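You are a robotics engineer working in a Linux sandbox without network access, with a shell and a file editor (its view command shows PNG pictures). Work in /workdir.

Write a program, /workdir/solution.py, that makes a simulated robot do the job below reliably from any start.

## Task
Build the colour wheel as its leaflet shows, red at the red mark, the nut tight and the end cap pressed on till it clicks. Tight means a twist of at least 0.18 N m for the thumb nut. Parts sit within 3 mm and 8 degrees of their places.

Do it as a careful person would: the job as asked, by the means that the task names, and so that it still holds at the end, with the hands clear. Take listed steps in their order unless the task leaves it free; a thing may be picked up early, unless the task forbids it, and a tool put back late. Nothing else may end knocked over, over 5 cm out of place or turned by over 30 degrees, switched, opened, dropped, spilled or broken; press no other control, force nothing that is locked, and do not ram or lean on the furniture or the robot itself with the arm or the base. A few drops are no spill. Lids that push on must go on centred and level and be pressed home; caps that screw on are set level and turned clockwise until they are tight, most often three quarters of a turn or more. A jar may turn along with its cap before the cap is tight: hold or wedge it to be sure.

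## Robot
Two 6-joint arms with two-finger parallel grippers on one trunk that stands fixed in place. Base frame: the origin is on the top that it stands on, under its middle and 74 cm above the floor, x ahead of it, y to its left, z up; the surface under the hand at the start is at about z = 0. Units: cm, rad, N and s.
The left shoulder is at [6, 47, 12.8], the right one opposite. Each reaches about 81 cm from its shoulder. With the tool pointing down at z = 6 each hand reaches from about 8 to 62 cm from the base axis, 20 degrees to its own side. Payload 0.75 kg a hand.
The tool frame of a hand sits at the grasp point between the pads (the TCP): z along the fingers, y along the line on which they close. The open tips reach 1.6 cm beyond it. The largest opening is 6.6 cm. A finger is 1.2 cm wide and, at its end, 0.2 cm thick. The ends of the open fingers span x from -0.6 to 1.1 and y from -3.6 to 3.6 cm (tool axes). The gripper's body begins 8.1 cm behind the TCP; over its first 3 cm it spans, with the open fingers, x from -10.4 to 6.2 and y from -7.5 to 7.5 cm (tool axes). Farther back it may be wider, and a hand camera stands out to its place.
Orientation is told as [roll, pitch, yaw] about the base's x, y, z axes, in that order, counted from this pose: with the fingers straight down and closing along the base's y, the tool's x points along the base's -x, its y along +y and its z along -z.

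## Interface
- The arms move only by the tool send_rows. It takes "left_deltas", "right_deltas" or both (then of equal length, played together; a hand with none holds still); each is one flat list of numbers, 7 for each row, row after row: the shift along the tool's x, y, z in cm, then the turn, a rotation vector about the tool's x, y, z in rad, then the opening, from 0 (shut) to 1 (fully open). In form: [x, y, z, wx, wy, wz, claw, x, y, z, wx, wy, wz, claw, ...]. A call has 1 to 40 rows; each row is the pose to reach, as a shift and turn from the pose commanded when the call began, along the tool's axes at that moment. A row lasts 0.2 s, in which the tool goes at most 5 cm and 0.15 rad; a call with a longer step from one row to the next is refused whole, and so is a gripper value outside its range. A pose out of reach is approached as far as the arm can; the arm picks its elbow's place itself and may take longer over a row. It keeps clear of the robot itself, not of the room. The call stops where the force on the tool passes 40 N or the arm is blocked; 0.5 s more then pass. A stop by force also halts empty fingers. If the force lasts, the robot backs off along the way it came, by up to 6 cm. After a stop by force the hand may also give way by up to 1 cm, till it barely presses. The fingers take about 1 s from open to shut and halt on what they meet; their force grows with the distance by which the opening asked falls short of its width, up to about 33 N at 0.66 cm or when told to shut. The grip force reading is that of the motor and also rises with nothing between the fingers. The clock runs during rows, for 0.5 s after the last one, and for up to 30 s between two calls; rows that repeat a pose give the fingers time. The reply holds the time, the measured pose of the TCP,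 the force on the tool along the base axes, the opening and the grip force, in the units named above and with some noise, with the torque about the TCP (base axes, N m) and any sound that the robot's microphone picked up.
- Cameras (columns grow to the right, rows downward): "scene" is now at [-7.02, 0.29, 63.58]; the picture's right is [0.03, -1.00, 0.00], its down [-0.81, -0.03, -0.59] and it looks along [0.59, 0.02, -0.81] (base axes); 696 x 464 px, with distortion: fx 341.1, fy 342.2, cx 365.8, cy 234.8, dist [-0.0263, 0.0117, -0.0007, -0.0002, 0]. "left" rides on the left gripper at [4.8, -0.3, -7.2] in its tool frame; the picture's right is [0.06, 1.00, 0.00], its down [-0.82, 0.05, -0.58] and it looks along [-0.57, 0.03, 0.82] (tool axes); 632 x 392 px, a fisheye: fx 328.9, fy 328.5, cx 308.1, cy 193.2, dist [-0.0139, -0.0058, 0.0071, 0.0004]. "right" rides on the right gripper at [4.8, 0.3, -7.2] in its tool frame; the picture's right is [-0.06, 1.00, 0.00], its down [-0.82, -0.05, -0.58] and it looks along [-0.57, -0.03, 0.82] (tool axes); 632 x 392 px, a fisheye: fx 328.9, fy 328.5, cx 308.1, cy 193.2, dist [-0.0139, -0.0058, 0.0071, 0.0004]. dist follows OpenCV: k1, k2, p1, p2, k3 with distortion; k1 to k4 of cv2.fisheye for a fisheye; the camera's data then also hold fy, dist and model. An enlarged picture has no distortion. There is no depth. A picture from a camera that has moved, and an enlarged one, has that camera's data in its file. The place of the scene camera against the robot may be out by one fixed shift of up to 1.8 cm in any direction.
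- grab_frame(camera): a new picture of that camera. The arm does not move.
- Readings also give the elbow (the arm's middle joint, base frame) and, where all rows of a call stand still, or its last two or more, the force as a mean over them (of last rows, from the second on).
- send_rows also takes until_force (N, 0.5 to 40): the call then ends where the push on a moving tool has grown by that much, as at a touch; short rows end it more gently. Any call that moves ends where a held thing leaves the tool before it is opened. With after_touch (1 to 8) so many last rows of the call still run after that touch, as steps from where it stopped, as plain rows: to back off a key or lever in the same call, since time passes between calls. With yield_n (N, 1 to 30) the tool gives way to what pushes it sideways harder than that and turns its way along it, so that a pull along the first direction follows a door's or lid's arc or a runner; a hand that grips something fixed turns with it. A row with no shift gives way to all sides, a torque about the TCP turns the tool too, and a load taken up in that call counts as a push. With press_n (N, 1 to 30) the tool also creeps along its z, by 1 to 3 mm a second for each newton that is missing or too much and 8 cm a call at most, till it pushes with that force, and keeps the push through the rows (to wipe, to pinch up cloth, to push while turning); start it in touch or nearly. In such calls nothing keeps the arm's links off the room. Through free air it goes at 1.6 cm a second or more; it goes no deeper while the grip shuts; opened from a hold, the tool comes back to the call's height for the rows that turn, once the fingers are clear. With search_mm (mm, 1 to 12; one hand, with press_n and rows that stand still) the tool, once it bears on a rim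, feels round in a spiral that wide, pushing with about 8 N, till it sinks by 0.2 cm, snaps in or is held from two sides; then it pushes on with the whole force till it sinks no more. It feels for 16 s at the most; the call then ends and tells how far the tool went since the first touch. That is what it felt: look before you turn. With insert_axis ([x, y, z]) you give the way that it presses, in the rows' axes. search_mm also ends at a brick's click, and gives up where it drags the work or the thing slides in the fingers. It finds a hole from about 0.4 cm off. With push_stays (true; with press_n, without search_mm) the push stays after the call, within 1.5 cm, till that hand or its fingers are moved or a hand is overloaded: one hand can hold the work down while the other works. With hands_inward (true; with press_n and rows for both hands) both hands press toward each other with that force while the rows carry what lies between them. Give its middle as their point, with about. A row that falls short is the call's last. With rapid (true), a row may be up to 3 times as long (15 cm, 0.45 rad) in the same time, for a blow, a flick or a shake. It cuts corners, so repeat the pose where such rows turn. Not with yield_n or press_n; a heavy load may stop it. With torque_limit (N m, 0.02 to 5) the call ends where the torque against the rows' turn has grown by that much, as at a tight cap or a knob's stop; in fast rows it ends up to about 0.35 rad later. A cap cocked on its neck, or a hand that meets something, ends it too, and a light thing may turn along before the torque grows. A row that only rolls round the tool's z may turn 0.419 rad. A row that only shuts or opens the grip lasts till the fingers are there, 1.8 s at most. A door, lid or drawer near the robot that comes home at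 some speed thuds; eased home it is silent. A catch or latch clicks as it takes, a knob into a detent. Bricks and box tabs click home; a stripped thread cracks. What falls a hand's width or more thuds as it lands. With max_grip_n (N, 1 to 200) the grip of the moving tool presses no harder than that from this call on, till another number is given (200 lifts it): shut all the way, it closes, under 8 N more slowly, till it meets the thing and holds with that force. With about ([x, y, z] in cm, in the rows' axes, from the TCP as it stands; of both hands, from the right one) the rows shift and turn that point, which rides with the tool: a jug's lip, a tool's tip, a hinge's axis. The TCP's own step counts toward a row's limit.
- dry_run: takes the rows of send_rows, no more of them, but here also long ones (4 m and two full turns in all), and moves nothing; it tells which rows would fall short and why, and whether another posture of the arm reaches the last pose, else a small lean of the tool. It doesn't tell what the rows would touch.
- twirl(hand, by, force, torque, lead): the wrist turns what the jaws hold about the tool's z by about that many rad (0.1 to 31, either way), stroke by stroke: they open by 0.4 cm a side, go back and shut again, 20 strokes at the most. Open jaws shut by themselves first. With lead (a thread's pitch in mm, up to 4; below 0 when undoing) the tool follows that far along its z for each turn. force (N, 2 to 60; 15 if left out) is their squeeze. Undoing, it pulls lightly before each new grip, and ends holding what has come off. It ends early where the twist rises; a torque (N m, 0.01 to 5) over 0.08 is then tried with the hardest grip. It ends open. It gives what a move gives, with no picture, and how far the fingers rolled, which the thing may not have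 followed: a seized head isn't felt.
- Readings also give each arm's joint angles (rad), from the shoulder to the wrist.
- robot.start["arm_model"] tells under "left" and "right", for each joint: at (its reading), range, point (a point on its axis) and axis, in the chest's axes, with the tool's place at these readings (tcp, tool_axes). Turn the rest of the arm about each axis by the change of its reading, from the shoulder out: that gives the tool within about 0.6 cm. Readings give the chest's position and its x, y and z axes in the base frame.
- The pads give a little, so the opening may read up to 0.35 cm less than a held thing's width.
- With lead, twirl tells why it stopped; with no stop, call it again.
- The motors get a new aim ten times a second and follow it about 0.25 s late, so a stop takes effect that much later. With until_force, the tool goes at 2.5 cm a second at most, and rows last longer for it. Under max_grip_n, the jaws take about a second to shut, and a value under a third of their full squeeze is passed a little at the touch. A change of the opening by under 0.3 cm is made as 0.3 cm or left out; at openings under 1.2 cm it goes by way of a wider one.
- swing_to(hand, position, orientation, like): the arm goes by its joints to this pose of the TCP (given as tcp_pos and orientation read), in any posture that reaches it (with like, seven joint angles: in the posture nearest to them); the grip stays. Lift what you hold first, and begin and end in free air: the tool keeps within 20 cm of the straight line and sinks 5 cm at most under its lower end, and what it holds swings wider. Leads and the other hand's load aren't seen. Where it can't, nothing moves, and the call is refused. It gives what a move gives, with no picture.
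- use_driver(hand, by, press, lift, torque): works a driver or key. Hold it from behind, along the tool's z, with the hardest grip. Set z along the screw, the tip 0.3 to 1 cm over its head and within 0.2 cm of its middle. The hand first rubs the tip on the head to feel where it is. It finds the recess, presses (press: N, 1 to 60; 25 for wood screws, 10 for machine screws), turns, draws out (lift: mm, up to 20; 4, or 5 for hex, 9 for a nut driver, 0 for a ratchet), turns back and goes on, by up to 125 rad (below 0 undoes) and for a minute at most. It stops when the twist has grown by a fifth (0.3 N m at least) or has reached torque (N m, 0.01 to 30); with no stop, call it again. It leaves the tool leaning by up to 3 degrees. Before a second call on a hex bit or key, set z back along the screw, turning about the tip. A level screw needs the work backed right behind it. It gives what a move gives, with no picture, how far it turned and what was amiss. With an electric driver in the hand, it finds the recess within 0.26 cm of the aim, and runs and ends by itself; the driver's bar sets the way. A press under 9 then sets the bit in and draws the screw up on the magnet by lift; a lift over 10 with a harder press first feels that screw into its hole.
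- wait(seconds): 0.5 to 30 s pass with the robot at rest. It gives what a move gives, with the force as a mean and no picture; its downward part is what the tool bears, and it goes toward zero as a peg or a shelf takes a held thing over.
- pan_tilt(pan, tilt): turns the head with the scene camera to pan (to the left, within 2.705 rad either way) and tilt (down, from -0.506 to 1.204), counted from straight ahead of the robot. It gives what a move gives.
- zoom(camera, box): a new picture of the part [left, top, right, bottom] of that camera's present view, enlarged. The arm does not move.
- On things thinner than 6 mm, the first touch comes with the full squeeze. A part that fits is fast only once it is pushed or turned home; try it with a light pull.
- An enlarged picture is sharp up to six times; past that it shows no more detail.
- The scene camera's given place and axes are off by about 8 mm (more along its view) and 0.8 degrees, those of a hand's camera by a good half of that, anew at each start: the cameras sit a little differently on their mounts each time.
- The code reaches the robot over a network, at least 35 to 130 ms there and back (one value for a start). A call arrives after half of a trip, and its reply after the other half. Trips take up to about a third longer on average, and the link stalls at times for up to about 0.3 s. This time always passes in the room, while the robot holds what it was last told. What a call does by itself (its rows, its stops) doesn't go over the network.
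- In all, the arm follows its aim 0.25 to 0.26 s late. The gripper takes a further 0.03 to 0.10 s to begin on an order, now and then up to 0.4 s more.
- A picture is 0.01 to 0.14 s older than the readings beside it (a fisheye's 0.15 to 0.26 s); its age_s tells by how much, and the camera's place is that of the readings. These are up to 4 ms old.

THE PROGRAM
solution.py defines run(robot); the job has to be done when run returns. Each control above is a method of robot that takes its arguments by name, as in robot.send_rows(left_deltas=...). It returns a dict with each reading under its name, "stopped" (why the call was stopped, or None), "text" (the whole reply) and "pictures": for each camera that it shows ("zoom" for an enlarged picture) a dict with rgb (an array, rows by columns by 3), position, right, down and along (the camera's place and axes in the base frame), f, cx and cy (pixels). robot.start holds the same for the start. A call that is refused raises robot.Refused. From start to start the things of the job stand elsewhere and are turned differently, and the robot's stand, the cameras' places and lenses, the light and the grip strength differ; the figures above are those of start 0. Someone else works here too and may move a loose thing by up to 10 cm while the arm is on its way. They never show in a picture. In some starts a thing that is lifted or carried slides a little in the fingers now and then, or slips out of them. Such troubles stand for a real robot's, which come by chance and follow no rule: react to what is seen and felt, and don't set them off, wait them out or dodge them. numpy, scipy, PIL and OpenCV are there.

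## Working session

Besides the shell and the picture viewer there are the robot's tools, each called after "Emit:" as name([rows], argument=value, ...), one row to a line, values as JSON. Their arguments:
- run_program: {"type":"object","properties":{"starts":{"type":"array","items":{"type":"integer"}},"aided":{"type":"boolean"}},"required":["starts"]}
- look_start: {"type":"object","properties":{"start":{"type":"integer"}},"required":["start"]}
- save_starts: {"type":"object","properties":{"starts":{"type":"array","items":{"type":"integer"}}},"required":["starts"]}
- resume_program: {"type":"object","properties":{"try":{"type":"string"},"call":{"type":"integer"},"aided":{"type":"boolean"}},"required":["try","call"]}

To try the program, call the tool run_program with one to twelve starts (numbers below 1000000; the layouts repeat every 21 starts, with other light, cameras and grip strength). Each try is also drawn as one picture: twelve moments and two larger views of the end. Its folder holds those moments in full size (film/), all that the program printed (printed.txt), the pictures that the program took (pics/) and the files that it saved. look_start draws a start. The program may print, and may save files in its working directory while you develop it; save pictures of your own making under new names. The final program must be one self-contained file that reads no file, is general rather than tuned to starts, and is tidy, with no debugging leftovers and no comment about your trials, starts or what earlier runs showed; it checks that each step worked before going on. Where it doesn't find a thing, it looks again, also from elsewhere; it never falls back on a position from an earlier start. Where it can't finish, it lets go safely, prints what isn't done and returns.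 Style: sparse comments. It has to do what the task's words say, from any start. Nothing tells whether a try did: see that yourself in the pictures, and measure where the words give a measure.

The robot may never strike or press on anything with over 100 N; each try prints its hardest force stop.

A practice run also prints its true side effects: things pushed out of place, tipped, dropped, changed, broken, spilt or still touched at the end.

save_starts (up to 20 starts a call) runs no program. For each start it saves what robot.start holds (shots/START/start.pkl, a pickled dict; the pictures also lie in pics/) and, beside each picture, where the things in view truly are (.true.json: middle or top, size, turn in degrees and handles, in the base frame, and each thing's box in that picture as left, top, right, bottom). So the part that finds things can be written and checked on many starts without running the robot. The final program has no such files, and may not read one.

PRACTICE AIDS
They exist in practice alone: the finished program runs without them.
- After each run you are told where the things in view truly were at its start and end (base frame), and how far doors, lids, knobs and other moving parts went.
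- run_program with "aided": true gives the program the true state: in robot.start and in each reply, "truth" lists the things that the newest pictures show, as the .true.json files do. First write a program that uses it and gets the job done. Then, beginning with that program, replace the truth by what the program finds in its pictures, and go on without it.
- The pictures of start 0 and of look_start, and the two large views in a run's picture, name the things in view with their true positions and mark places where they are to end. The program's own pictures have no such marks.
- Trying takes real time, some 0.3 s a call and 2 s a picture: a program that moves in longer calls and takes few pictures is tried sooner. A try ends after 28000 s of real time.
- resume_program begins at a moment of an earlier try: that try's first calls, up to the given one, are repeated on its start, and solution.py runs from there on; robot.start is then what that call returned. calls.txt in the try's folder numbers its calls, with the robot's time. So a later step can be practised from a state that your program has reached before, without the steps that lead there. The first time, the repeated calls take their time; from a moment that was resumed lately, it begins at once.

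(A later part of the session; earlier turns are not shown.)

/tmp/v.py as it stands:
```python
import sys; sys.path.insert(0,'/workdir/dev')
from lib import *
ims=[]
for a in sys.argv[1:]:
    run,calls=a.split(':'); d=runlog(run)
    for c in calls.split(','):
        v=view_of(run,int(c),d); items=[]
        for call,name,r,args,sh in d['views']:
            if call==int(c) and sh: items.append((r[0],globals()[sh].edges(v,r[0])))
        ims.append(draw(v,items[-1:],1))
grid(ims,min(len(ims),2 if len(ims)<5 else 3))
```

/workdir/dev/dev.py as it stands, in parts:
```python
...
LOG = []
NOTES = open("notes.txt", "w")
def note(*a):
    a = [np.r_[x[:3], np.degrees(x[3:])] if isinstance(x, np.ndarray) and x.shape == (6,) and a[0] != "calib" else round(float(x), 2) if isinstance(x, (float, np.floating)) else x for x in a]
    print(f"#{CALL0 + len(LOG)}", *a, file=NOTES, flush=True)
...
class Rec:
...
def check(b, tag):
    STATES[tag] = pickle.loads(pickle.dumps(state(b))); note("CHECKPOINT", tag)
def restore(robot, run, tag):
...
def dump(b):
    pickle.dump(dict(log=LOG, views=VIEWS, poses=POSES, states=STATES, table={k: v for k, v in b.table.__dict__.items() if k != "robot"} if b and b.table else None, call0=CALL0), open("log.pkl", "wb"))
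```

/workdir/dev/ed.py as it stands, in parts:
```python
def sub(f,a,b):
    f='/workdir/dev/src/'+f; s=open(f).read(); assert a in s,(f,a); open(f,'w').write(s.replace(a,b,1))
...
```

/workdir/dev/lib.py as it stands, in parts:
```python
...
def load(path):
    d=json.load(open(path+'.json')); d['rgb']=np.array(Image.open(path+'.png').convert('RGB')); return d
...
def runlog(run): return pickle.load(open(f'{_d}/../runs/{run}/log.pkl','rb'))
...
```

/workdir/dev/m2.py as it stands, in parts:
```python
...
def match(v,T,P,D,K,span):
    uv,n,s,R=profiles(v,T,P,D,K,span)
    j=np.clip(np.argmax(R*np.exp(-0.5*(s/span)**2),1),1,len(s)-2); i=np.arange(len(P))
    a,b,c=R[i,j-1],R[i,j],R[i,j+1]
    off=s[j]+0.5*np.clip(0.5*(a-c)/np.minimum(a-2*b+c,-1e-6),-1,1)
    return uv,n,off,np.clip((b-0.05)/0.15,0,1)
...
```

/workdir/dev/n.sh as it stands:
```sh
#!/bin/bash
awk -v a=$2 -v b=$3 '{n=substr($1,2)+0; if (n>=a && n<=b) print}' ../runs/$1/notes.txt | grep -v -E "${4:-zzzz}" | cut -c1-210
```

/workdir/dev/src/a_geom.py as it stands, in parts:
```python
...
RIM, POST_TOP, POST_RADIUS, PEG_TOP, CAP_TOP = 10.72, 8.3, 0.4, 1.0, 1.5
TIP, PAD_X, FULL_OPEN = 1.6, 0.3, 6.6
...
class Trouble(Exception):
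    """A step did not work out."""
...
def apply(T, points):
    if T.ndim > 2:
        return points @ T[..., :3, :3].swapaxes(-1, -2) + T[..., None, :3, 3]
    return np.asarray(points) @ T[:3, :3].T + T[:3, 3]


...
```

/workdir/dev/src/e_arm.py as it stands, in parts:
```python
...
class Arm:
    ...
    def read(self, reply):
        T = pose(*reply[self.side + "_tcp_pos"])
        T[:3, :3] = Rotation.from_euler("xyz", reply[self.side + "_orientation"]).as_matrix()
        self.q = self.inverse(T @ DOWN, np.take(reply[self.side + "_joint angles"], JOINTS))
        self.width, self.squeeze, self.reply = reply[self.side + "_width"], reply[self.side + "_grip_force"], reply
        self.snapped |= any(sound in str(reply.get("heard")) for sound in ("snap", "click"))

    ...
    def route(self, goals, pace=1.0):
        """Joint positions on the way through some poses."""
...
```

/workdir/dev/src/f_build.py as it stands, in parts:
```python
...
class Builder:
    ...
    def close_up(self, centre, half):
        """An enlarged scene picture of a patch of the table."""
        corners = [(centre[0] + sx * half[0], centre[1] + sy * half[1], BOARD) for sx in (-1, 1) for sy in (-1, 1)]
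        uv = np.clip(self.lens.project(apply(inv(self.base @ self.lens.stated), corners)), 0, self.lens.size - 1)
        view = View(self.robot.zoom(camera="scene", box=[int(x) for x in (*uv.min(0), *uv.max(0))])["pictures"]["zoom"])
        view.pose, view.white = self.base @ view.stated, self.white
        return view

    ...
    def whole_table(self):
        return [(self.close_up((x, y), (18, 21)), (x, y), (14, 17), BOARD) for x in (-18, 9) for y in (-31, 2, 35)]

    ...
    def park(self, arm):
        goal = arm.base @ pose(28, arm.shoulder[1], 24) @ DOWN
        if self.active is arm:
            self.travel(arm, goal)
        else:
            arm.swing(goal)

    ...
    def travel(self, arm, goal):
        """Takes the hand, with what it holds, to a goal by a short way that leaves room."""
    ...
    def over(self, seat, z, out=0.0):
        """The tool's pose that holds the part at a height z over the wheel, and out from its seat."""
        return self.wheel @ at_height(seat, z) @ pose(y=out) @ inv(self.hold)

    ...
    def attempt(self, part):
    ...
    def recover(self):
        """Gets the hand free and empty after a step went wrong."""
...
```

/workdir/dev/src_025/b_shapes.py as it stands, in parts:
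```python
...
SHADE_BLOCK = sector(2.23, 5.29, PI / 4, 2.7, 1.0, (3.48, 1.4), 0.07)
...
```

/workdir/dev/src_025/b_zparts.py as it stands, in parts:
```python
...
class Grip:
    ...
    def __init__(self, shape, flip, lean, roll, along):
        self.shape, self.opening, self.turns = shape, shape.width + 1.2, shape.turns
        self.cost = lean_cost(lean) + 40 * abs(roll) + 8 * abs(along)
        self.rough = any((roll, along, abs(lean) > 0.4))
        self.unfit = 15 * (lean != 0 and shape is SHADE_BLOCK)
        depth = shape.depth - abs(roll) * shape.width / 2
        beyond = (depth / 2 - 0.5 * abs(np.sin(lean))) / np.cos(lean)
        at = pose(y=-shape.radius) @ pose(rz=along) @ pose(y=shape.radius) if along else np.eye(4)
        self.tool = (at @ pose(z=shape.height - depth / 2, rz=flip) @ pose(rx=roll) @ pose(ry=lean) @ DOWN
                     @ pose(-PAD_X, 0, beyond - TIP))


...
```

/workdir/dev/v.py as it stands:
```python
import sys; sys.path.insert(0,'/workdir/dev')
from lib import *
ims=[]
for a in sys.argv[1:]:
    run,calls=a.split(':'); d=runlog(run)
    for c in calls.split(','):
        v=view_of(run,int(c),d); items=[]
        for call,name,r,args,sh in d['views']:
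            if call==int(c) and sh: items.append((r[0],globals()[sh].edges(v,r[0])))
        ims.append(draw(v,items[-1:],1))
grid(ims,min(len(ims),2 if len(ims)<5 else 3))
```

```bash
cd /workdir/dev && sed -i 's/grep -v -E "${4:-zzzz}"/grep -v -E "stops so far|${4:-zzzz}"/' n.sh && cat dev.py && python - <<'E'
from lib import *
d=runlog('026_start19')
print(d.keys())
for i in range(230,239):
    l=d['log'][i-1-d['call0']]
    print(i,l[0], {k:(len(v)//7 if k.endswith('deltas') else v) for k,v in l[1].items()}, {k:v for k,v in l[2].items() if k.startswith('left') and k[5:] in('tcp_pos','ft_force','width','orientation')})
E
```

```text
# ---- dev only
import pickle, time, traceback, os
np.set_printoptions(suppress=True, precision=2, linewidth=200)
LOG = []
NOTES = open("notes.txt", "w")
def note(*a):
    a = [np.r_[x[:3], np.degrees(x[3:])] if isinstance(x, np.ndarray) and x.shape == (6,) and a[0] != "calib" else round(float(x), 2) if isinstance(x, (float, np.floating)) else x for x in a]
    print(f"#{CALL0 + len(LOG)}", *a, file=NOTES, flush=True)
CALL0 = 0
class Rec:
    def __init__(s, r): s.r = r; s.start = r.start; s.Refused = r.Refused
    def __getattr__(s, n):
        def f(**k):
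            r = getattr(s.r, n)(**k)
            LOG.append((n, k, {a: b for a, b in r.items() if a != "pictures"}))
            if r.get("stopped"): note("STOP", r["stopped"])
            for l in r["text"].splitlines():
                if not l.startswith(("t:", "left", "right", "chest", "head", "every row", "stopped in")) and n not in ("zoom", "grab_frame"): note("TEXT", l)
            return r
        return f
VIEWS = []
def _wrap(name):
    old = getattr(View, name)
    def f(self, *a, **k):
        r = old(self, *a, **k)
        VIEWS.append((getattr(self, "call", -1), name, r, [x for x in a if isinstance(x, np.ndarray)], next((n for n, s in SHAPES.items() if s is a[0]), None)))
        return r
    setattr(View, name, f)
SHAPES = {n: globals()[n] for n in "COLOUR_BLOCK SHADE_BLOCK HUB POINTER COLLAR NUT CAP".split()}
_wrap("fit_shape"); _wrap("fit_wheel")
_init = View.__init__
def _vi(self, p): _init(self, p); self.call = CALL0 + len(LOG)
View.__init__ = _vi
POSES = {}
def _keep(cls, name):
    old = getattr(cls, name)
    def f(self, *a, **k):
        v = old(self, *a, **k)
        POSES[v.call] = {n: getattr(v, n, None) for n in ("pose", "mount", "white")}; POSES[v.call]["width"] = getattr(self, "width", None)
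        return v
    setattr(cls, name, f)
_keep(Arm, "look"); _keep(Builder, "close_up"); _keep(Builder, "overview")
def state(b):
    return dict(call=CALL0 + len(LOG), b={k: v for k, v in b.__dict__.items() if k not in ("robot", "arms", "parts", "placed", "table", "active", "lens", "held", "grip", "setback")},
                lens={k: v for k, v in b.lens.__dict__.items() if k not in ("image", "levels")},
                arms=[{k: v for k, v in a.__dict__.items() if k != "robot"} for a in b.arms], lies=[p.lies for p in b.parts],
                placed=[b.parts.index(p) for p in b.placed], active=b.arms.index(b.active) if b.active else None)
STATES = {}
def check(b, tag):
    STATES[tag] = pickle.loads(pickle.dumps(state(b))); note("CHECKPOINT", tag)
def restore(robot, run, tag):
    global CALL0
    d = pickle.load(open(f"/workdir/runs/{run}/log.pkl", "rb")); s = d["states"][tag]; CALL0 = s["call"]
    b = Builder.__new__(Builder); b.__dict__.update(s["b"]); b.robot = robot; b.arms = []; b.setback = (Trouble, robot.Refused, np.linalg.LinAlgError)
    for x in s["arms"]:
        a = Arm.__new__(Arm); a.__dict__.update(x); a.setbacks = []; a.snapped = False; a.robot = robot; b.arms.append(a)
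    b.parts = leaflet(); b.held = b.grip = b.aim = None; b.wheel_lost = False
    for p, l in zip(b.parts, s["lies"]): p.lies = l
    b.placed = [b.parts[i] for i in s["placed"]]; b.active = None if s["active"] is None else b.arms[s["active"]]
    b.table = Table.__new__(Table); b.table.__dict__.update(d["table"]); b.table.robot = [(FOOT, b.arms[0].base)] + [(h, b.arms[0].base @ pose(*a.shoulder[:2])) for a in b.arms for h in (MOUNT, SHOULDER)]; b.lens = View.__new__(View); b.lens.__dict__.update(s["lens"])
    return b
def dump(b):
    pickle.dump(dict(log=LOG, views=VIEWS, poses=POSES, states=STATES, table={k: v for k, v in b.table.__dict__.items() if k != "robot"} if b and b.table else None, call0=CALL0), open("log.pkl", "wb"))
dict_keys(['log', 'views', 'poses', 'states', 'table', 'call0'])
230 grab_frame {'camera': 'left'} {}
231 send_rows {'left_deltas': 2} {'left_tcp_pos': [17.82, 29.22, 4.01], 'left_orientation': [-0.021, 0.011, -1.186], 'left_ft_force': [1.1, -0.5, 1.4], 'left_width': 5.1}
232 send_rows {'left_deltas': 3} {'left_tcp_pos': [17.89, 29.22, 3.82], 'left_orientation': [-0.016, 0.012, -1.211], 'left_ft_force': [0.7, -1.5, 1.7], 'left_width': 5.1}
233 send_rows {'left_deltas': 3} {'left_tcp_pos': [17.99, 29.0, 3.85], 'left_orientation': [-0.033, 0.016, -1.185], 'left_ft_force': [-4.1, 3.5, -0.7], 'left_width': 5.1}
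234 send_rows {'left_deltas': 5} {'left_tcp_pos': [18.19, 29.09, 2.51], 'left_orientation': [-0.021, 0.012, -1.19], 'left_ft_force': [-3.3, 1.2, 17.7], 'left_width': 5.05}
235 send_rows {'left_deltas': 2} {'left_tcp_pos': [18.22, 29.07, 2.5], 'left_orientation': [-0.023, 0.01, -1.182], 'left_ft_force': [-8.6, 9.6, 38.0], 'left_width': 5.05}
236 send_rows {'left_deltas': 2} {'left_tcp_pos': [18.2, 29.05, 2.52], 'left_orientation': [-0.023, 0.01, -1.182], 'left_ft_force': [-0.7, 0.5, 1.2], 'left_width': 5.08}
237 send_rows {'left_deltas': 2} {'left_tcp_pos': [18.35, 28.8, 2.52], 'left_orientation': [-0.026, 0.003, -1.18], 'left_ft_force': [-5.7, 6.2, 11.1], 'left_width': 5.1}
238 send_rows {'left_deltas': 2} {'left_tcp_pos': [18.48, 28.64, 2.53], 'left_orientation': [-0.021, -0.005, -1.18], 'left_ft_force': [-3.3, 5.0, 5.4], 'left_width': 5.57}
```

```bash
cd /workdir/dev && python v.py 026_start19:228,230,391,405 
```

```text
(no output)
```

View /tmp/a.png

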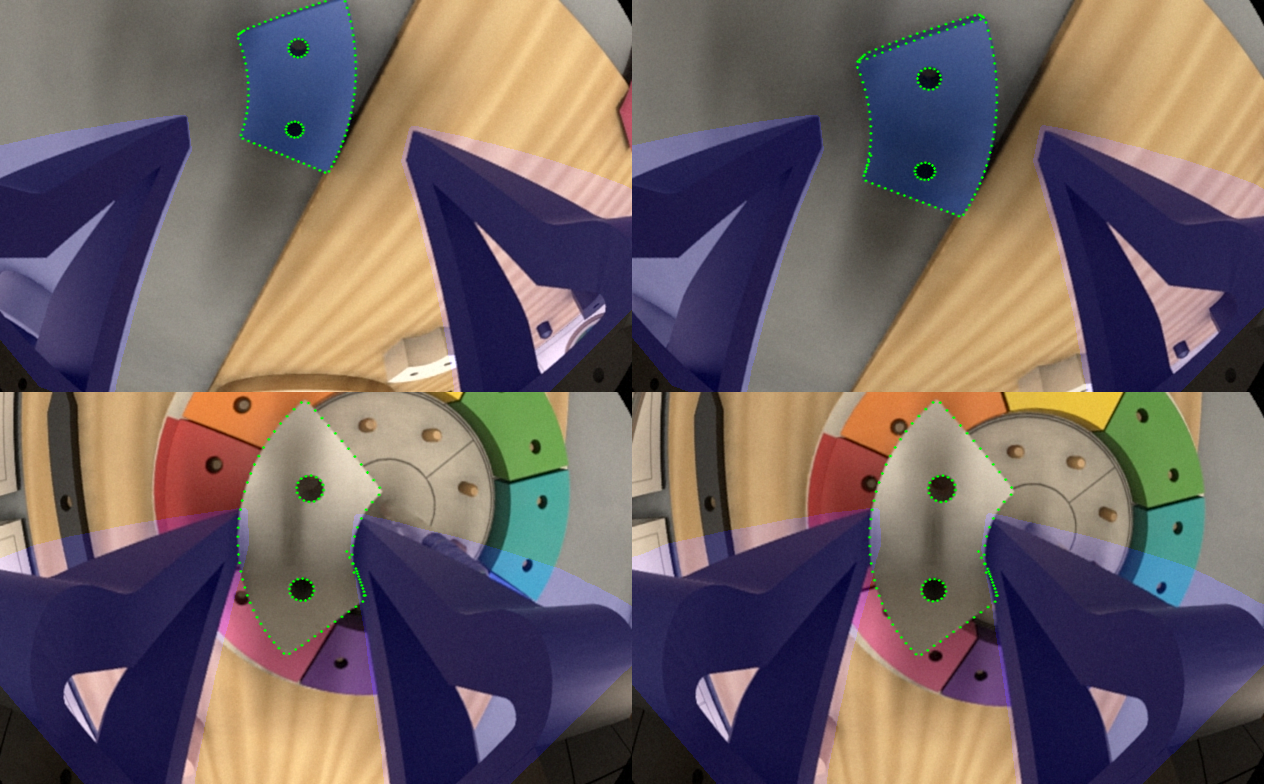

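```bash
cd /workdir/dev && cat st.py; for r in ../runs/02[456]*; do echo $r; awk '/plan (white|grey|black|brown)/{p=$0} / (aimed|in|searched|down) \[/{ if(p!=""){print substr(p,1,75); p=""} if(act) print "      " $0} /plan (white|grey|black|brown)/{act=1} /plan (hub|red|pointer)/{act=0;p=""}' $r/notes.txt | cut -c1-80; done > /tmp/sh.txt; wc -l /tmp/sh.txt; python - <<'E'
import re,glob,numpy as np
rows=[]
for r in sorted(glob.glob('../runs/02[456]*')):
    cur=None
    for l in open(r+'/notes.txt'):
        m=re.match(r'#(\d+) plan (\w+) block ([\d.]+) (\w+) \[(.*?)\].* (fit|set_down|None)',l)
        if ' plan ' in l: cur=None
        if m and m[6]=='fit' and m[2] in('white','grey','black','brown'):
            g=np.array(m[5].split(),float); cur=dict(r=r[8:],n=m[2],cost=float(m[3]),arm=m[4],lean=round(abs(g[3])+abs(g[4])),flip=abs(g[5])>90,t=[]); rows.append(cur)
        m=re.match(r'#\d+ (aimed|in|searched|down) \[(.*?)\]',l)
        if m and cur:
            v=np.array(m[2].split(),float); cur['t'].append(f"{m[1][0]}({v[0]:.2f},{v[1]:.2f},{v[2]:.1f})")
for x in sorted(rows,key=lambda x:(x['n'],x['arm'])): print(x['r'],x['n'],x['cost'],x['arm'],x['lean'],int(x['flip']),' '.join(x['t'])[:130])
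E
```

```text
from lib import *
import re
rows=[]
for run in sys.argv[1:]:
    run=os.path.basename(run); d=runlog(run); st=d['states'].get('ready')
    if not st: continue
    arms={}
    for x in st['arms']:
        a=Arm.__new__(Arm); a.__dict__.update(x); arms[a.side]=a
    name=side=None; aimed=None
    for l in open(f'../runs/{run}/notes.txt'):
        m=re.match(r'#(\d+) plan (\D+) [\d.]+ (\w+)',l)
        if m: name,side=m[2],m[3]
        m=re.match(r'#(\d+) (aimed|in) \[([^]]*)\]',l)
        if m:
            v=np.array(m[3].split(),float)
            if m[2]=='aimed': aimed=v; continue
            a=arms[side]; a.snapped=False; a.read(d['log'][int(m[1])-1-d['call0']][2]); sp=a.posture(a.tool)[0]
            kind='C' if name.split()[0] in 'red orange yellow green teal blue purple pink'.split() else 'S' if 'block' in name else 'P'
            ok=v[2]<(0.7 if kind!='P' else 7.95)
            rows.append((kind,sp,ok,norm(aimed[:2]),norm(v[:2]-aimed[:2]),name,run))
for kind in 'CSP':
    for lo,hi in ((0,2),(2,4),(4,7),(7,11),(11,30)):
        r=[x for x in rows if x[0]==kind and lo<=x[1]<hi]
        if r: print(kind,lo,hi,len(r),'ok %.2f aim %.2f drift %.2f'%(np.mean([x[2] for x in r]),np.mean([x[3] for x in r]),np.mean([x[4] for x in r])), sorted({x[5].split()[0] for x in r}))
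319 /tmp/sh.txt
024_start17 black 5.23 left 0 1 a(0.04,-0.02,1.8) i(-0.03,-0.08,0.4) d(-0.03,-0.10,-0.1)
024_start2 black 4.86 left 0 1 a(-0.02,-0.05,1.8) i(-0.12,-0.09,1.0) s(-0.08,-0.04,-0.0)
024_start6 black 3.38 left 0 1 a(-0.03,-0.00,1.9) i(-0.21,-0.04,1.2) s(-0.13,-0.03,-0.0)
024_start9 black 3.09 left 0 1 a(-0.08,-0.11,1.8) i(-0.14,-0.03,1.1) s(-0.13,0.00,-0.1)
025_start10 black 4.86 left 0 1 a(0.32,-0.04,1.6) i(0.16,-0.13,1.0) s(-0.00,-0.06,-0.1)
025_start11 black 6.17 left 0 1 a(0.04,0.02,1.7) i(0.06,-0.04,0.8) d(0.07,0.00,0.0)
025_start12 black 6.16 left 0 0 
025_start12 black 5.32 left 0 0 
025_start12 black 5.52 left 0 1 a(-0.14,-0.02,1.8) i(-0.02,-0.02,0.2) d(-0.04,-0.02,0.1)
025_start15 black 4.8 left 0 1 a(0.06,0.02,1.6) i(0.07,-0.05,0.1) d(0.06,-0.03,-0.0)
025_start23 black 5.16 left 0 1 a(0.04,0.06,1.7) i(-0.06,-0.08,0.9) d(-0.19,-0.01,-0.2)
026_start13 black 3.03 left 0 1 a(0.04,-0.02,1.9) i(-0.05,-0.08,0.2) d(-0.03,-0.07,-0.0)
026_start14 black 3.71 left 0 1 a(0.01,-0.05,1.9) i(-0.07,-0.08,0.9) d(0.01,0.00,-0.0)
026_start18 black 4.81 left 0 1 a(0.05,0.01,1.8) i(-0.05,-0.04,0.2) d(-0.05,-0.06,-0.0)
026_start19 black 3.89 left 0 1 a(-0.17,-0.10,1.7) i(-0.01,-0.03,0.2) d(-0.03,-0.01,-0.0)
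026_start8 black 6.47 left 0 0 a(0.01,0.05,1.7) i(-0.07,-0.03,0.3) d(-0.06,-0.03,-0.0)
024_start17 brown 3.14 right 0 0 a(-0.01,0.01,1.8) i(-0.02,-0.00,0.4) d(0.01,-0.02,0.0)
024_start2 brown 3.21 right 0 0 
024_start2 brown 3.33 right 0 0 
024_start2 brown 3.21 right 0 0 a(0.03,0.02,1.7) i(0.02,0.06,1.0) s(-0.04,-0.02,0.1) d(-0.03,-0.00,0.1)
024_start6 brown 3.24 right 0 1 a(-0.02,-0.17,1.8) i(-0.05,-0.01,0.3) d(0.02,0.07,0.0)
024_start9 brown 5.26 right 0 1 a(0.07,0.00,1.9) i(-0.03,0.03,1.4) s(-0.10,-0.00,0.1) d(-0.08,0.02,0.1)
025_start10 brown 3.27 right 0 0 a(0.04,-0.04,1.7) i(0.00,-0.12,0.3) d(0.03,-0.11,0.1)
025_start11 brown 3.14 right 0 0 a(0.04,-0.10,1.9) i(0.20,0.14,1.4) s(0.13,0.02,-0.1)
025_start12 brown 3.25 right 0 1 a(-0.06,0.01,1.7) i(-0.02,-0.03,0.4) d(-0.04,-0.03,-0.0)
025_start15 brown 3.58 right 0 1 
025_start15 brown 3.58 right 0 0 a(-0.03,0.00,1.9) i(-0.09,0.03,1.2) s(0.07,-0.03,0.1) d(0.08,0.04,0.1)
025_start23 brown 3.28 right 0 0 a(-0.07,0.01,1.9) i(-0.02,-0.05,0.5) d(-0.02,-0.04,0.0)
026_start13 brown 6.14 right 0 1 a(-0.18,0.03,1.9) i(0.03,0.24,1.5) s(0.01,-0.02,0.1) d(0.03,0.01,0.1)
026_start14 brown 3.46 right 0 1 a(0.05,0.00,2.0) i(0.07,0.04,0.6) d(0.06,0.04,0.0)
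026_start18 brown 3.43 right 0 1 a(0.01,0.01,1.9) i(-0.00,-0.06,0.1) d(0.00,-0.05,0.1)
026_start19 brown 3.26 right 0 1 a(0.02,0.07,1.8) i(-0.04,-0.03,0.3) d(-0.01,-0.02,0.0)
026_start8 brown 3.1 right 0 0 a(-0.01,-0.01,1.8) i(0.17,0.15,1.5) s(0.11,-0.04,0.0)
024_start17 grey 2.66 right 0 1 a(-0.05,0.16,1.7) i(-0.02,0.05,0.4) d(-0.05,-0.03,0.0)
024_start2 grey 2.66 right 0 1 a(0.06,-0.05,1.8) i(-0.07,-0.00,0.3) d(-0.07,0.02,0.0)
024_start6 grey 3.24 right 0 1 a(0.01,-0.03,1.9) i(-0.02,-0.26,1.1) s(0.02,-0.05,0.1) d(-0.08,-0.10,0.1)
024_start9 grey 2.9 right 0 1 
024_start9 grey 2.71 right 0 1 a(0.01,-0.07,1.8) i(0.02,-0.09,0.3) d(0.03,-0.11,0.0)
025_start10 grey 2.62 right 0 0 a(-0.01,-0.07,1.8) i(-0.02,-0.22,1.1) s(-0.01,-0.06,0.1) d(-0.08,-0.12,0.1)
025_start11 grey 2.7 right 0 0 a(-0.00,-0.01,1.8) i(0.00,-0.05,0.3) d(0.03,-0.05,0.1)
025_start12 grey 2.51 right 0 1 a(0.19,0.19,1.8) i(-0.14,-0.02,0.5) d(-0.06,-0.07,0.0)
025_start15 grey 2.85 right 0 0 a(-0.03,-0.03,1.9) i(-0.06,-0.04,0.1) d(-0.07,-0.06,0.1)
025_start23 grey 2.68 right 0 1 a(0.06,0.01,1.9) i(-0.02,-0.04,0.4) d(-0.02,-0.04,0.0)
026_start13 grey 3.58 right 0 0 a(-0.02,0.01,1.9) i(-0.07,-0.03,0.6) d(-0.04,-0.06,0.2)
026_start14 grey 2.77 right 0 1 a(-0.11,-0.05,1.8) i(-0.09,-0.23,1.1) s(-0.06,-0.07,0.0)
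026_start18 grey 2.78 right 0 1 a(0.02,0.01,1.9) i(0.04,-0.02,0.8) s(-0.45,0.11,-0.3)
026_start19 grey 2.68 right 0 1 a(-0.07,0.04,1.7) i(-0.04,-0.05,0.2) d(-0.04,-0.09,0.0)
026_start8 grey 2.47 right 0 1 a(-0.01,-0.02,1.8) i(0.06,0.01,0.3) d(0.05,0.00,0.1)
024_start2 white 22.04 left 11 0 a(-0.15,-0.30,1.6) i(-0.02,-0.27,1.2) s(-0.23,-0.17,0.1) d(-0.02,-0.07,0.2)
024_start6 white 20.9 left 11 0 a(0.01,0.01,1.9) i(0.32,-0.13,1.2) s(-0.04,-0.35,1.2) a(-0.02,0.06,1.9) i(0.09,0.13,1.6) s(0.20,-0.46,1.4) a(0.02,-0.02,1.8) i(0.0
024_start9 white 4.33 left 0 1 a(-0.04,0.06,1.6) i(0.00,-0.01,0.5) d(0.04,0.03,0.1)
025_start10 white 21.56 left 11 0 a(0.12,-0.00,2.0) i(0.09,0.01,1.4) s(-0.12,-0.18,1.3) a(-0.04,-0.02,1.6) i(-0.04,0.08,0.5) d(-0.02,0.09,0.1)
025_start15 white 22.29 left 11 0 a(0.12,-0.11,2.2) i(0.24,0.09,1.4) s(-0.20,-0.31,1.3) a(0.15,0.04,1.8) i(0.12,0.06,1.2) s(0.08,0.12,0.1) d(0.15,0.19,0.2)
025_start23 white 21.77 left 11 0 a(0.11,0.20,1.6) i(0.15,0.16,1.6) s(0.03,0.10,1.4)
026_start13 white 3.55 left 0 0 a(-0.01,-0.02,1.6) i(-0.05,-0.05,0.6) d(-0.02,-0.06,0.1)
026_start14 white 22.5 left 20 0 a(-0.30,0.50,1.8) i(-0.04,0.70,1.6) s(0.29,-0.14,1.6) a(-0.16,0.17,1.9) i(0.36,0.24,1.6) s(0.78,-0.85,1.4) a(0.14,0.05,1.9) i(0.23
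026_start14 white 21.22 left 11 0 a(0.02,0.01,1.8) i(0.10,0.04,1.4) s(-0.39,-0.47,1.3) a(-0.03,-0.03,1.9) i(0.16,-0.03,1.2) s(0.10,0.01,0.1) d(0.12,0.06,0.2)
026_start16 white 21.83 left 11 0 
026_start16 white 23.56 left 18 1 
026_start16 white 24.1 left 20 0 
026_start19 white 21.51 left 11 0 
026_start19 white 21.64 left 18 1 a(-0.13,0.10,2.0) i(0.12,0.20,1.5) s(0.27,-0.60,1.5) a(-0.24,0.28,1.9) i(0.24,0.40,1.5) s(0.09,-0.59,1.5) a(-0.05,0.24,1.8) i(0.29
026_start19 white 6.82 left 0 1 
026_start19 white 5.4 left 0 0 a(-0.15,-0.08,1.7) i(-0.02,-0.18,1.2) s(-0.02,0.02,0.1) d(0.04,0.09,0.3) a(0.04,-0.06,1.9) i(0.03,-0.12,1.2) s(0.04,0.01,0.1) d(0.
024_start17 white 7.45 right 0 1 
024_start17 white 8.73 right 0 1 a(0.02,-0.04,1.8) i(0.01,0.00,0.4) d(-0.01,0.02,0.0)
025_start11 white 8.13 right 0 1 a(-0.04,-0.04,1.8) i(-0.05,0.06,0.4) d(-0.14,0.09,0.0)
025_start12 white 8.06 right 0 1 a(-0.04,-0.04,1.7) i(-0.01,-0.03,0.5) d(0.02,-0.03,0.1)
025_start23 white 5.8 right 0 1 a(-0.06,-0.00,1.7) i(0.02,0.06,0.3) d(0.00,0.07,0.1)
026_start16 white 4.59 right 0 0 
026_start18 white 2.71 right 0 1 a(-0.01,-0.04,1.9) i(0.00,-0.01,0.5) d(0.02,-0.03,0.1)
026_start8 white 7.64 right 0 0 a(0.05,-0.11,1.7) i(-0.02,0.01,0.5) d(-0.02,0.01,0.1)
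```

```bash
cd /workdir/dev && ./n.sh 026_start16 275 380 "way|miss"; python v.py 026_start16:295,302,321,347; cat ../runs/026_start16/printed.txt | tail -20
```

```text
#276 wheel [ 0.03  0.12 -0.13  0.26 -0.06 -0.21] 0.73 265
#276 on wheel pink block [-0.08 -0.05  0.06 -0.07  0.47 -0.1 ] 0.91 0.98
#276 CHECKPOINT 7
#277 plan white block 21.83 left [  0.06   0.     3.43   0.   -11.46   0.  ] [ 10.02  22.02  -1.8    1.03  -0.72 -95.82] [  3.76   0.     0.     0.    -0.   -90.  ] fit 28.06
#280 found white block 0.95 [ 10.01  22.02  -1.88   0.69   0.39 -96.18]
#282 close [  9.99  22.04  -1.88   0.56   0.43 -96.19] 0.97 0.99
#285 at grip [ 0.03 -0.03  0.1   0.41  0.28  0.03]
#286 width 3.14 32.5
#289 STOP stopped in row 7 (left hand): the held thing left the tool; the commanded pose is now the measured one
#289 TROUBLE a part slipped out of the left hand
#295 follow [ 0.01  0.19  0.07  0.28 -0.1  -0.12] 0.81
#301 found white block 0.43 [  11.99   19.95   -1.8    -0.18    0.21 -109.39]
#302 plan white block 17.64 left [-3.92  2.09  2.    0.    0.   19.19] [  11.99   19.95   -1.8    -0.18    0.21 -109.39] [  6.9   17.15  -1.78  -0.14   0.23 -89.69] None 32.75
#309 at grip [-0.01 -0.08  0.04  0.2  -0.09 -0.32]
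#315 follow [ 0.01  0.19  0.07  0.3  -0.16 -0.09] 0.81
#321 found white block 0.49 [ 10.63  16.41  -1.92   1.32   0.64 110.61]
#322 plan white block 18.31 left [   4.63   -2.08    2.     -0.     -0.   -157.5 ] [ 10.63  16.41  -1.92   1.32   0.64 110.61] [  9.41  10.98  -1.91   1.58   0.34 138.08] None 30.61
#329 at grip [-0.06  0.04  0.02 -0.03 -0.18 -0.03]
#335 follow [ 0.03  0.19  0.05  0.28 -0.2  -0.09] 0.81
#341 found white block 0.4 [ 21.55 -38.35  -1.87   0.47   0.1  117.77]
#344 plan white block 46.36 right [  0.2    0.25   3.73  30.91  15.77 174.8 ] [ 21.55 -38.35  -1.87   0.47   0.1  117.77] [  -6.   -26.    -1.8   -0.    -0.  -157.5] set_down 26.35
#347 found white block 0.3 [ 22.91 -36.25  -1.83  -0.26  -0.87  83.6 ]
#347 TROUBLE the white block is not where it was
#352 follow [ 0.04  0.19  0.04  0.29 -0.16 -0.1 ] 0.81
#358 found white block 0.42 [ 21.27 -14.1   -1.87   1.29  -0.11 112.1 ]
#359 plan white block 35.23 right [  0.52   0.25   3.73  47.94  15.33 169.9 ] [ 21.27 -14.1   -1.87   1.29  -0.11 112.1 ] [  -6.   -26.    -1.8   -0.    -0.  -157.5] set_down 34.97
#362 found white block 0.34 [ 23.08 -16.2   -1.77   0.41   1.83  72.04]
#362 TROUBLE the white block is not where it was
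#367 follow [ 0.02  0.19  0.06  0.3  -0.12 -0.1 ] 0.81
#373 found white block 0.39 [ 21.26 -14.11  -1.87   1.22   0.02 111.74]
#374 plan white block 36.26 right [  0.76   0.22   3.53 -10.21  20.    -1.8 ] [ 21.26 -14.11  -1.87   1.22   0.02 111.74] [ -6.  -26.   -1.8  -0.   -0.  -90. ] set_down 34.6
#377 found white block 0.29 [ 23.44 -14.17  -1.85  -0.14   0.15 -75.56]
#377 TROUBLE the white block is not where it was
Trying again: a part slipped out of the left hand
Trying again: the white block is not where it was
Trying again: the white block is not where it was
Trying again: the white block is not where it was
Trying again: the white block is not where it was
Trying again: the white block is not where it was
Trying again: the white block is not where it was
Trying again: the white block is not where it was
Trying again: the white block is not where it was
Trying again: the white block is not where it was
Trying again: the white block is not where it was
Trying again: the white block is not where it was
Trying again: the white block is not where it wasTraceback (most recent call last):
  File "/workdir/dev/v.py", line 7, in <module>
    v=view_of(run,int(c),d); items=[]
  File "/workdir/dev/lib.py", line 26, in view_of
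    fs=sorted(glob.glob(f'{_d}/../runs/{run}/pics/*.json'),key=lambda f:int(os.path.basename(f).split('_')[0])); f=fs[len(fs)-len(calls)+calls.index(call)][:-5]
                                                                                                                                         ~~~~~~~~~~~^^^^^^
ValueError: 302 is not in list
```

```bash
cd /workdir/dev && python v.py 026_start16:301,321,341,347
```

```text
(no output)
```

View /tmp/a.png

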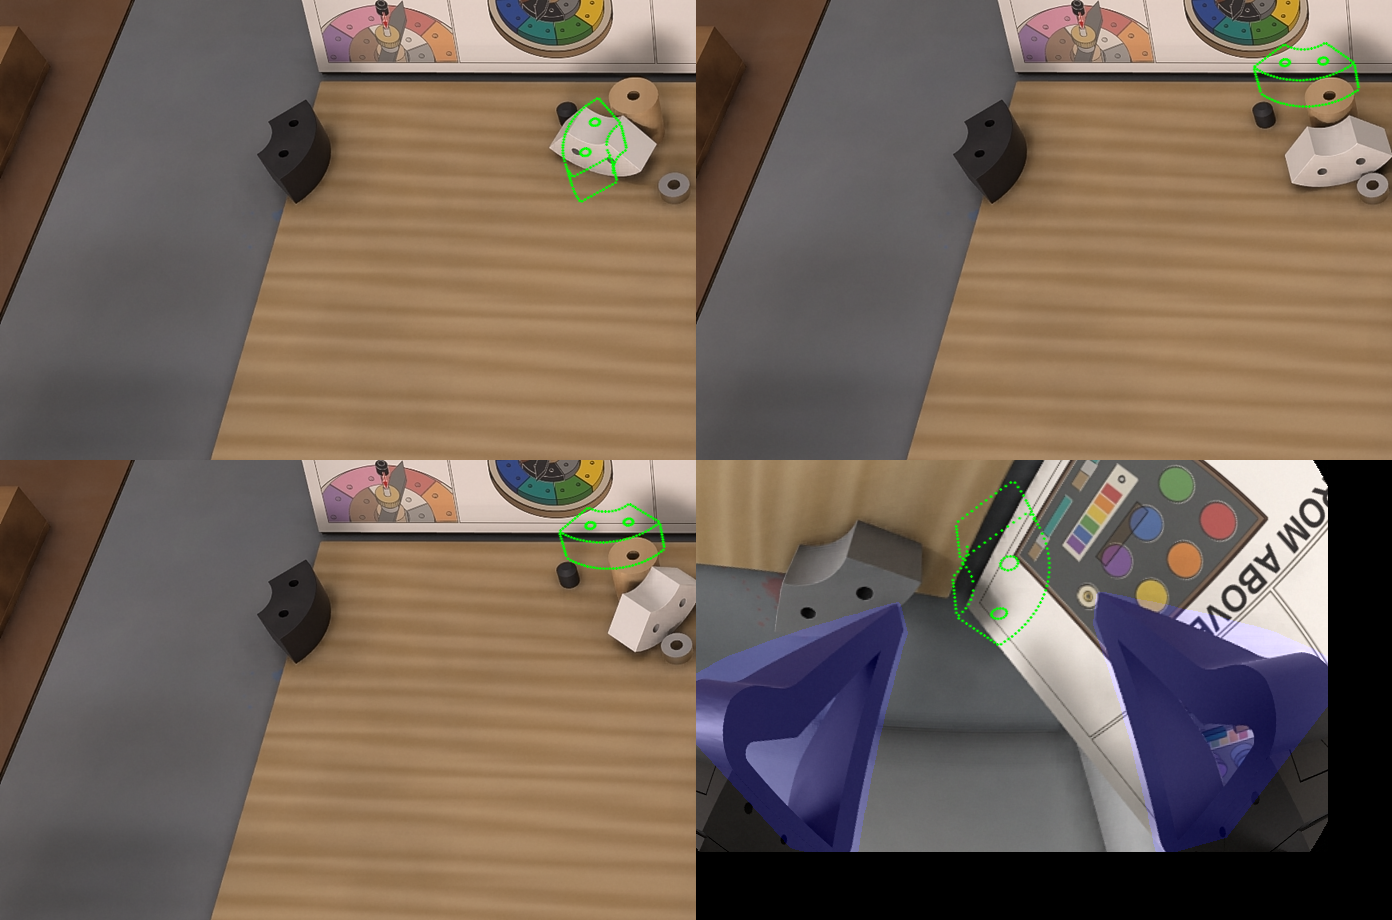

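```bash
cd /workdir/dev && cat slips.py; python slips.py 014 2>&1 | cut -c1-200 | tail -50; cat x1.py x2.py build.sh ed.py
```

```text
from lib import *
import re
for f in sorted(glob.glob('../runs/*/notes.txt')):
    run=f.split('/')[2]
    if run<sys.argv[1]: continue
    L=open(f).read().splitlines(); done=sum('CHECKPOINT' in l for l in L); out=[]
    for i,l in enumerate(L):
        if 'TROUBLE' in l and ('slip' in l or 'slid' in l):
            part=[x for x in L[:i] if ' plan ' in x][-1].split(' plan ')[1].split('[')[0]; c=int(l[1:].split()[0])
            d=runlog(run); n,k,r=d['log'][c-1-d['call0']]
            side=part.split()[-1]; nxt=[x for x in L[i:] if ' found ' in x or 'set down' in x][:1]
            out.append(f"    {l[:50]} | {part} | {r.get(side+'_tcp_pos')} {r.get('heard')} | {nxt[0][:85] if nxt else ''}")
    print(run,done,*out,sep='\n' if out else ' ')
019_start6
17
    #482 TROUBLE the thumb nut slid in the fingers | thumb nut 2.28 right  | None None | #488 set down [ 0.02 -0.1  -0.04 -0.21  0.06 -0.04]
019_start7
1
    #67 TROUBLE the red block slipped out | red block 22.76 right  | None None | 
    #105 TROUBLE the red block slipped out | red block 22.5 right  | None None | 
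    #130 TROUBLE the red block slipped out | red block 24.5 right  | None None | 
    #155 TROUBLE the red block slipped out | red block 22.95 right  | None None | 
    #179 TROUBLE the red block slipped out | red block 22.68 right  | None None | 
    #202 TROUBLE the red block slipped out | red block 22.9 right  | None None | 
    #225 TROUBLE the red block slipped out | red block 22.31 right  | None None | 
020_start1
18
    #375 TROUBLE a part slipped out of the left hand | white block 20.69 left  | [42.41, 15.71, 9.08] None | #387 found white block 0.96 [  9.84  20.89  -1.77   0.07  -0.23 -84.12]
020_start2 6
020_start6 17
020_start7 18
021_start2 0
022_start2 0
023_start2 0
024_start17 18
024_start2 18
024_start6 18
024_start9 18
025_start10 18
025_start11 18
025_start12
18
    #52 TROUBLE a part slipped out of the right hand | red block 3.68 right  | [30.35, -15.13, 10.24] None | #64 found red block 0.52 [ -3.84 -11.01  -0.11  -7.81   4.31 160.93]
    #185 TROUBLE the yellow block slid in the fingers | yellow block 6.59 right  | None None | #192 set down [-0.02  0.01 -0.02 -0.06  0.28 -0.03]
025_start15
18
    #323 TROUBLE the pink block slid in the fingers | pink block 4.59 left  | None None | #331 set down [ 0.1   0.12 -0.03  0.22 -0.24 -0.18]
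    #465 TROUBLE a part slipped out of the right hand | brown block 3.58 right  | [47.74, -26.02, 5.93] None | #477 found brown block 0.98 [ 15.63 -21.57  -1.84   0.25  -0.68 -76.57]
    #573 TROUBLE a part slipped out of the right hand | collar 2.67 right  | [34.86, -11.52, 12.17] None | #585 found collar 0.82 [  5.16 -11.11  -1.79   0.02  -0.11  -0.  ]
025_start23 18
026_start13 15
026_start14 18
026_start16
9
    #289 TROUBLE a part slipped out of the left hand | white block 21.83 left  | [42.69, 12.75, 11.66] None | #301 found white block 0.43 [  11.99   19.95   -1.8    -0.18    0.21 -109.39]
026_start18
18
    #71 TROUBLE the red block slid in the fingers | red block 3.57 right  | None None | #78 set down [0.08 0.03 0.02 0.1  0.05 0.21]
026_start19
18
    #363 TROUBLE a part slipped out of the left hand | white block 21.51 left  | [36.19, 12.27, 10.2] None | #375 found white block 0.93 [   2.07   19.47   -1.82    0.21   -0.07 -131.96]
    #469 TROUBLE a part slipped out of the left hand | white block 6.82 left  | [36.36, 12.1, 6.44] None | #481 found white block 0.99 [   3.51   16.22   -1.82    0.24   -0.64 -114.66]
026_start8 18
def run(robot):
    b = Builder(Rec(robot))
    try:
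        b.prepare()
        check(b, "ready")
        for i in range(17):
            b.assemble(b.parts[i]); check(b, i)
        b.park(b.active)
    except Exception:
        traceback.print_exc(file=NOTES)
    dump(b); NOTES.flush()
def run(robot):
    b = restore(Rec(robot), "016_start0", 14)
    try:
        for i in range(15, 17):
            b.attempt(b.parts[i]); check(b, i)
        note([t for l in LOG[-40:] for t in l[2].get("truth", []) if "cap" in t["name"]][-2:])
    except Exception:
        traceback.print_exc(file=NOTES)
    dump(b); NOTES.flush()
#!/bin/bash
# usage: build.sh [experiment.py]
cd /workdir/dev
python - "$@" <<'P'
import glob,sys
s='\n\n'.join(open(f).read().rstrip('\n')+'\n' for f in sorted(glob.glob('src/*.py')))
if len(sys.argv)>1: s+=open('dev.py').read()+open(sys.argv[1]).read()
else: s=''.join(l for l in s.splitlines(True) if not l.lstrip().startswith('note('))
compile(s,'s','exec'); open('../solution.py','w').write(s)
P
def sub(f,a,b):
    f='/workdir/dev/src/'+f; s=open(f).read(); assert a in s,(f,a); open(f,'w').write(s.replace(a,b,1))
def cut(f,a,b,new):
    f='/workdir/dev/src/'+f; s=open(f).read(); i=s.index(a); j=s.index(b,i) if b else len(s); open(f,'w').write(s[:i]+new+s[j:])
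```

```bash
cd /workdir/dev && ls ../shots | head -3; ls ../shots/0/pics; python -c "
import json,glob
f=sorted(glob.glob('../shots/0/pics/*scene*.true.json'))[0]
for t in json.load(open(f)): print(str(t)[:260])
" | head -40; for r in ../runs/02[456]*; do echo $r $(grep -E "CHECKPOINT (ready|7|11)$" $r/notes.txt | cut -d' ' -f1); done
```

```text
0
1
10
000_left.json
000_left.png
000_left.true.json
000_right.json
000_right.png
000_right.true.json
000_scene.json
000_scene.png
000_scene.true.json
time_s
things
../runs/024_start17 #38 #303 #445
../runs/024_start2 #38 #528 #645
../runs/024_start6 #38 #355 #483
../runs/024_start9 #38 #390 #505
../runs/025_start10 #51 #313 #448
../runs/025_start11 #38 #310 #433
../runs/025_start12 #38 #364 #520
../runs/025_start15 #38 #358 #503
../runs/025_start23 #38 #330 #495
../runs/026_start13 #38 #287 #421
../runs/026_start14 #38 #281 #478
../runs/026_start16 #38 #276
../runs/026_start18 #38 #332 #464
../runs/026_start19 #38 #350 #612
../runs/026_start8 #38 #284 #414
```

```bash
cd /workdir/dev && python -c "
import json,glob
f=sorted(glob.glob('../shots/0/pics/*scene*.true.json'))[0]
for t in json.load(open(f))['things']: print(str(t)[:240])
" | head -40
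cat > /tmp/e.py <<'E'
from ed import *
sub('b_zparts.py',"15 * (lean != 0 and shape is SHADE_BLOCK)","60 * (lean != 0 and shape is SHADE_BLOCK)")
E
python - < /tmp/e.py
cat > drop.py <<'E'
def drop_on_way(b, goal, share, rng):
    """Opens the jaws part of the way along."""
    arm = b.active
    old = arm.swing
    def swing(*goals):
        path = arm.route(goals)
        k = max(1, min(int(len(path) * share), len(path) - 1))
        path = path[:k + 3][:40]
        rows, last, lead = arm.rows(path)
        r = rows[arm.side + "_deltas"]
        for i in range(max(k - 2, 0), len(path)):
            r[7 * i + 6] = min(1.0, (b.held.shape.width + 1.5) / FULL_OPEN)
        arm.read(arm.robot.send_rows(**rows)); arm.claw = r[-1]; arm.slack = last + lead - arm.q
        note("DROPPED", b.held.name, apply(arm.tool, (0, 0, 0)))
        raise Trouble("dropped")
    arm.swing = swing
    try:
        b.travel(arm, goal)
    finally:
        del arm.swing
E
cat > x3.py <<'E'
exec(open("/workdir/dev/drop.py").read())
def run(robot):
    b = restore(Rec(robot), "026_start8", 11)
    rng = np.random.default_rng(int(time.time()))
    try:
        for i in range(12, 17):
            part = b.parts[i]
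            def fit(seat):
                drop_on_way(b, b.over(seat, POST_TOP + 1), rng.uniform(0.35, 0.95), rng)
            b.fit = fit
            for _ in range(3):
                try:
                    b.attempt(part)
                except Trouble as t:
                    note("TROUBLE", t); b.recover()
                    break
        del b.fit
        b.park(b.active)
        b.whole_table(); b.close_up((0, 0), (16, 16))
        note([(t["name"], t.get("middle")) for t in LOG[-1][2].get("truth", [])])
        check(b, "dropped")
    except Exception:
        traceback.print_exc(file=NOTES)
    dump(b); NOTES.flush()
E
./build.sh x3.py
```

```text
{'name': 'red colour block', 'centre': [21.7, -15.4, 1.7], 'size': [7.1, 4.3, 1.5], 'yaw': -22.0, 'tilt': 0, 'foot_top_z': [0.9, 2.4], 'box': [436, 273, 463, 307]}
{'name': 'orange colour block', 'centre': [34.1, -38.0, 1.7], 'size': [7.1, 4.3, 1.5], 'yaw': -107.0, 'tilt': 0, 'foot_top_z': [0.9, 2.4], 'box': [529, 231, 564, 254]}
{'name': 'yellow colour block', 'centre': [14.7, 8.2, 0.8], 'size': [7.1, 4.3, 1.5], 'yaw': -122.0, 'tilt': 0, 'foot_top_z': [0.0, 1.5], 'box': [313, 309, 348, 342]}
{'name': 'green colour block', 'centre': [36.3, 23.0, 1.7], 'size': [7.1, 4.3, 1.5], 'yaw': -90.0, 'tilt': 0, 'foot_top_z': [0.9, 2.4], 'box': [257, 220, 289, 240]}
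{'name': 'teal colour block', 'centre': [33.5, -23.7, 1.7], 'size': [7.1, 4.3, 1.5], 'yaw': -82.0, 'tilt': 0, 'foot_top_z': [0.9, 2.4], 'box': [463, 234, 496, 255]}
{'name': 'blue colour block', 'centre': [17.9, 36.0, 1.2], 'size': [7.1, 4.3, 1.5], 'yaw': -56.0, 'tilt': 10, 'foot_top_z': [-0.2, 2.7], 'box': [169, 288, 206, 320]}
{'name': 'purple colour block', 'centre': [21.0, -32.5, 1.7], 'size': [7.1, 4.3, 1.5], 'yaw': 53.0, 'tilt': 0, 'foot_top_z': [0.9, 2.4], 'box': [516, 282, 553, 315]}
{'name': 'pink colour block', 'centre': [48.9, 34.6, 1.7], 'size': [7.1, 4.3, 1.5], 'yaw': -9.0, 'tilt': 0, 'foot_top_z': [0.9, 2.4], 'box': [223, 176, 247, 201]}
{'name': 'white shade block', 'centre': [41.9, 22.3, 2.3], 'size': [7.4, 3.7, 2.7], 'yaw': -96.0, 'tilt': 0, 'foot_top_z': [0.9, 3.6], 'box': [262, 200, 295, 219]}
{'name': 'grey shade block', 'centre': [43.4, -39.1, 2.3], 'size': [7.4, 3.7, 2.7], 'yaw': 50.0, 'tilt': 0, 'foot_top_z': [0.9, 3.6], 'box': [523, 197, 558, 221]}
{'name': 'black shade block', 'centre': [35.2, 41.2, 2.3], 'size': [7.4, 3.7, 2.7], 'yaw': 90.0, 'tilt': 0, 'foot_top_z': [0.9, 3.6], 'box': [172, 221, 208, 241]}
{'name': 'brown shade block', 'centre': [41.1, -17.3, 2.3], 'size': [7.4, 3.7, 2.7], 'yaw': -84.0, 'tilt': 0, 'foot_top_z': [0.9, 3.6], 'box': [432, 205, 465, 224]}
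{'name': 'wooden hub', 'centre': [48.7, 14.8, 2.8], 'size': [3.5, 3.3, 3.8], 'yaw': -90.0, 'tilt': 0, 'foot_top_z': [0.9, 4.7], 'box': [305, 176, 321, 198]}
{'name': 'pointer', 'centre': [49.0, 2.5, 1.3], 'size': [15.6, 1.8, 0.8], 'yaw': 96.0, 'tilt': 0, 'foot_top_z': [0.9, 1.7], 'box': [332, 186, 395, 196]}
{'name': 'steel collar', 'centre': [46.8, -12.3, 1.3], 'size': [2.2, 2.1, 0.8], 'yaw': -180.0, 'tilt': 0, 'foot_top_z': [0.9, 1.7], 'box': [420, 194, 429, 203]}
{'name': 'thumb nut', 'centre': [49.7, -20.2, 1.6], 'size': [3.0, 3.0, 1.4], 'yaw': -90.0, 'tilt': 0, 'foot_top_z': [0.9, 2.3], 'box': [450, 183, 462, 194]}
```

Emit:
resume_program(try="026_start8", call=414)

```text
start 8: the program ran to its end; ended at 865 s after 95 calls; force stops 0; side effects: none; picture: runs/027_start8/film.png
truly, at the start (base frame, cm): red colour block middle [21.2, -31.5, 1.7], turned -66.0 degrees; orange colour block middle [33.5, -40.7, 1.7], turned -100.0 degrees; yellow colour block middle [18.9, 22.4, 1.4], turned 2.0 degrees; green colour block middle [33.5, 19.3, 1.7], turned -80.0 degrees; teal colour block middle [33.5, -28.7, 1.7], turned -82.0 degrees; blue colour block middle [19.5, 30.1, 1.4], turned 10.0 degrees; purple colour block middle [21.8, -39.7, 1.7], turned 171.0 degrees; pink colour block middle [33.6, 32.7, 1.7], turned -11.0 degrees; white shade block middle [43.5, 11.3, 2.3], turned -83.0 degrees; grey shade block middle [44.3, -36.7, 2.3], turned -67.0 degrees; black shade block middle [48.5, 33.9, 2.3], turned -151.0 degrees; brown shade block middle [41.9, -26.7, 2.3], turned -83.0 degrees; wooden hub middle [48.7, 9.8, 2.8], turned -90.0 degrees; pointer middle [49.2, -4.7, 1.3], turned -87.0 degrees; steel collar middle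 [49.1, -16.8, 1.3], turned -97.0 degrees; thumb nut middle [51.0, -27.0, 1.6], turned 155.0 degrees
truly, at the end (base frame, cm): red colour block middle [39.5, -4.7, 3.5], turned -89.0 degrees; orange colour block middle [37.4, -9.8, 3.5], turned -134.0 degrees; yellow colour block middle [32.4, -12.0, 3.5], turned -178.0 degrees; green colour block middle [27.2, -10.0, 3.5], turned 136.0 degrees; teal colour block middle [25.0, -5.0, 3.5], turned 91.0 degrees; blue colour block middle [27.0, 0.1, 3.5], turned 46.0 degrees; purple colour block middle [32.1, 2.4, 3.5], turned 1.0 degrees; pink colour block middle [37.2, 0.4, 3.5], turned -44.0 degrees; white shade block middle [35.7, -4.8, 4.1], turned -89.0 degrees; grey shade block middle [32.3, -8.3, 4.1], turned -179.0 degrees; black shade block middle [28.7, -4.9, 4.1], turned 91.0 degrees; brown shade block middle [32.1, -1.4, 4.1], turned 1.0 degrees; wooden hub middle [41.8, 4.6, 2.8], turned -85.0 degrees; pointer middle [45.8, -6.9, 1.8], turned -117.0 degrees; steel collar middle [40.0, -3.3, 4.6], turned -40.0 degrees; thumb nut middle [47.0, -19.9, 1.6], turned 149.0 degrees
```

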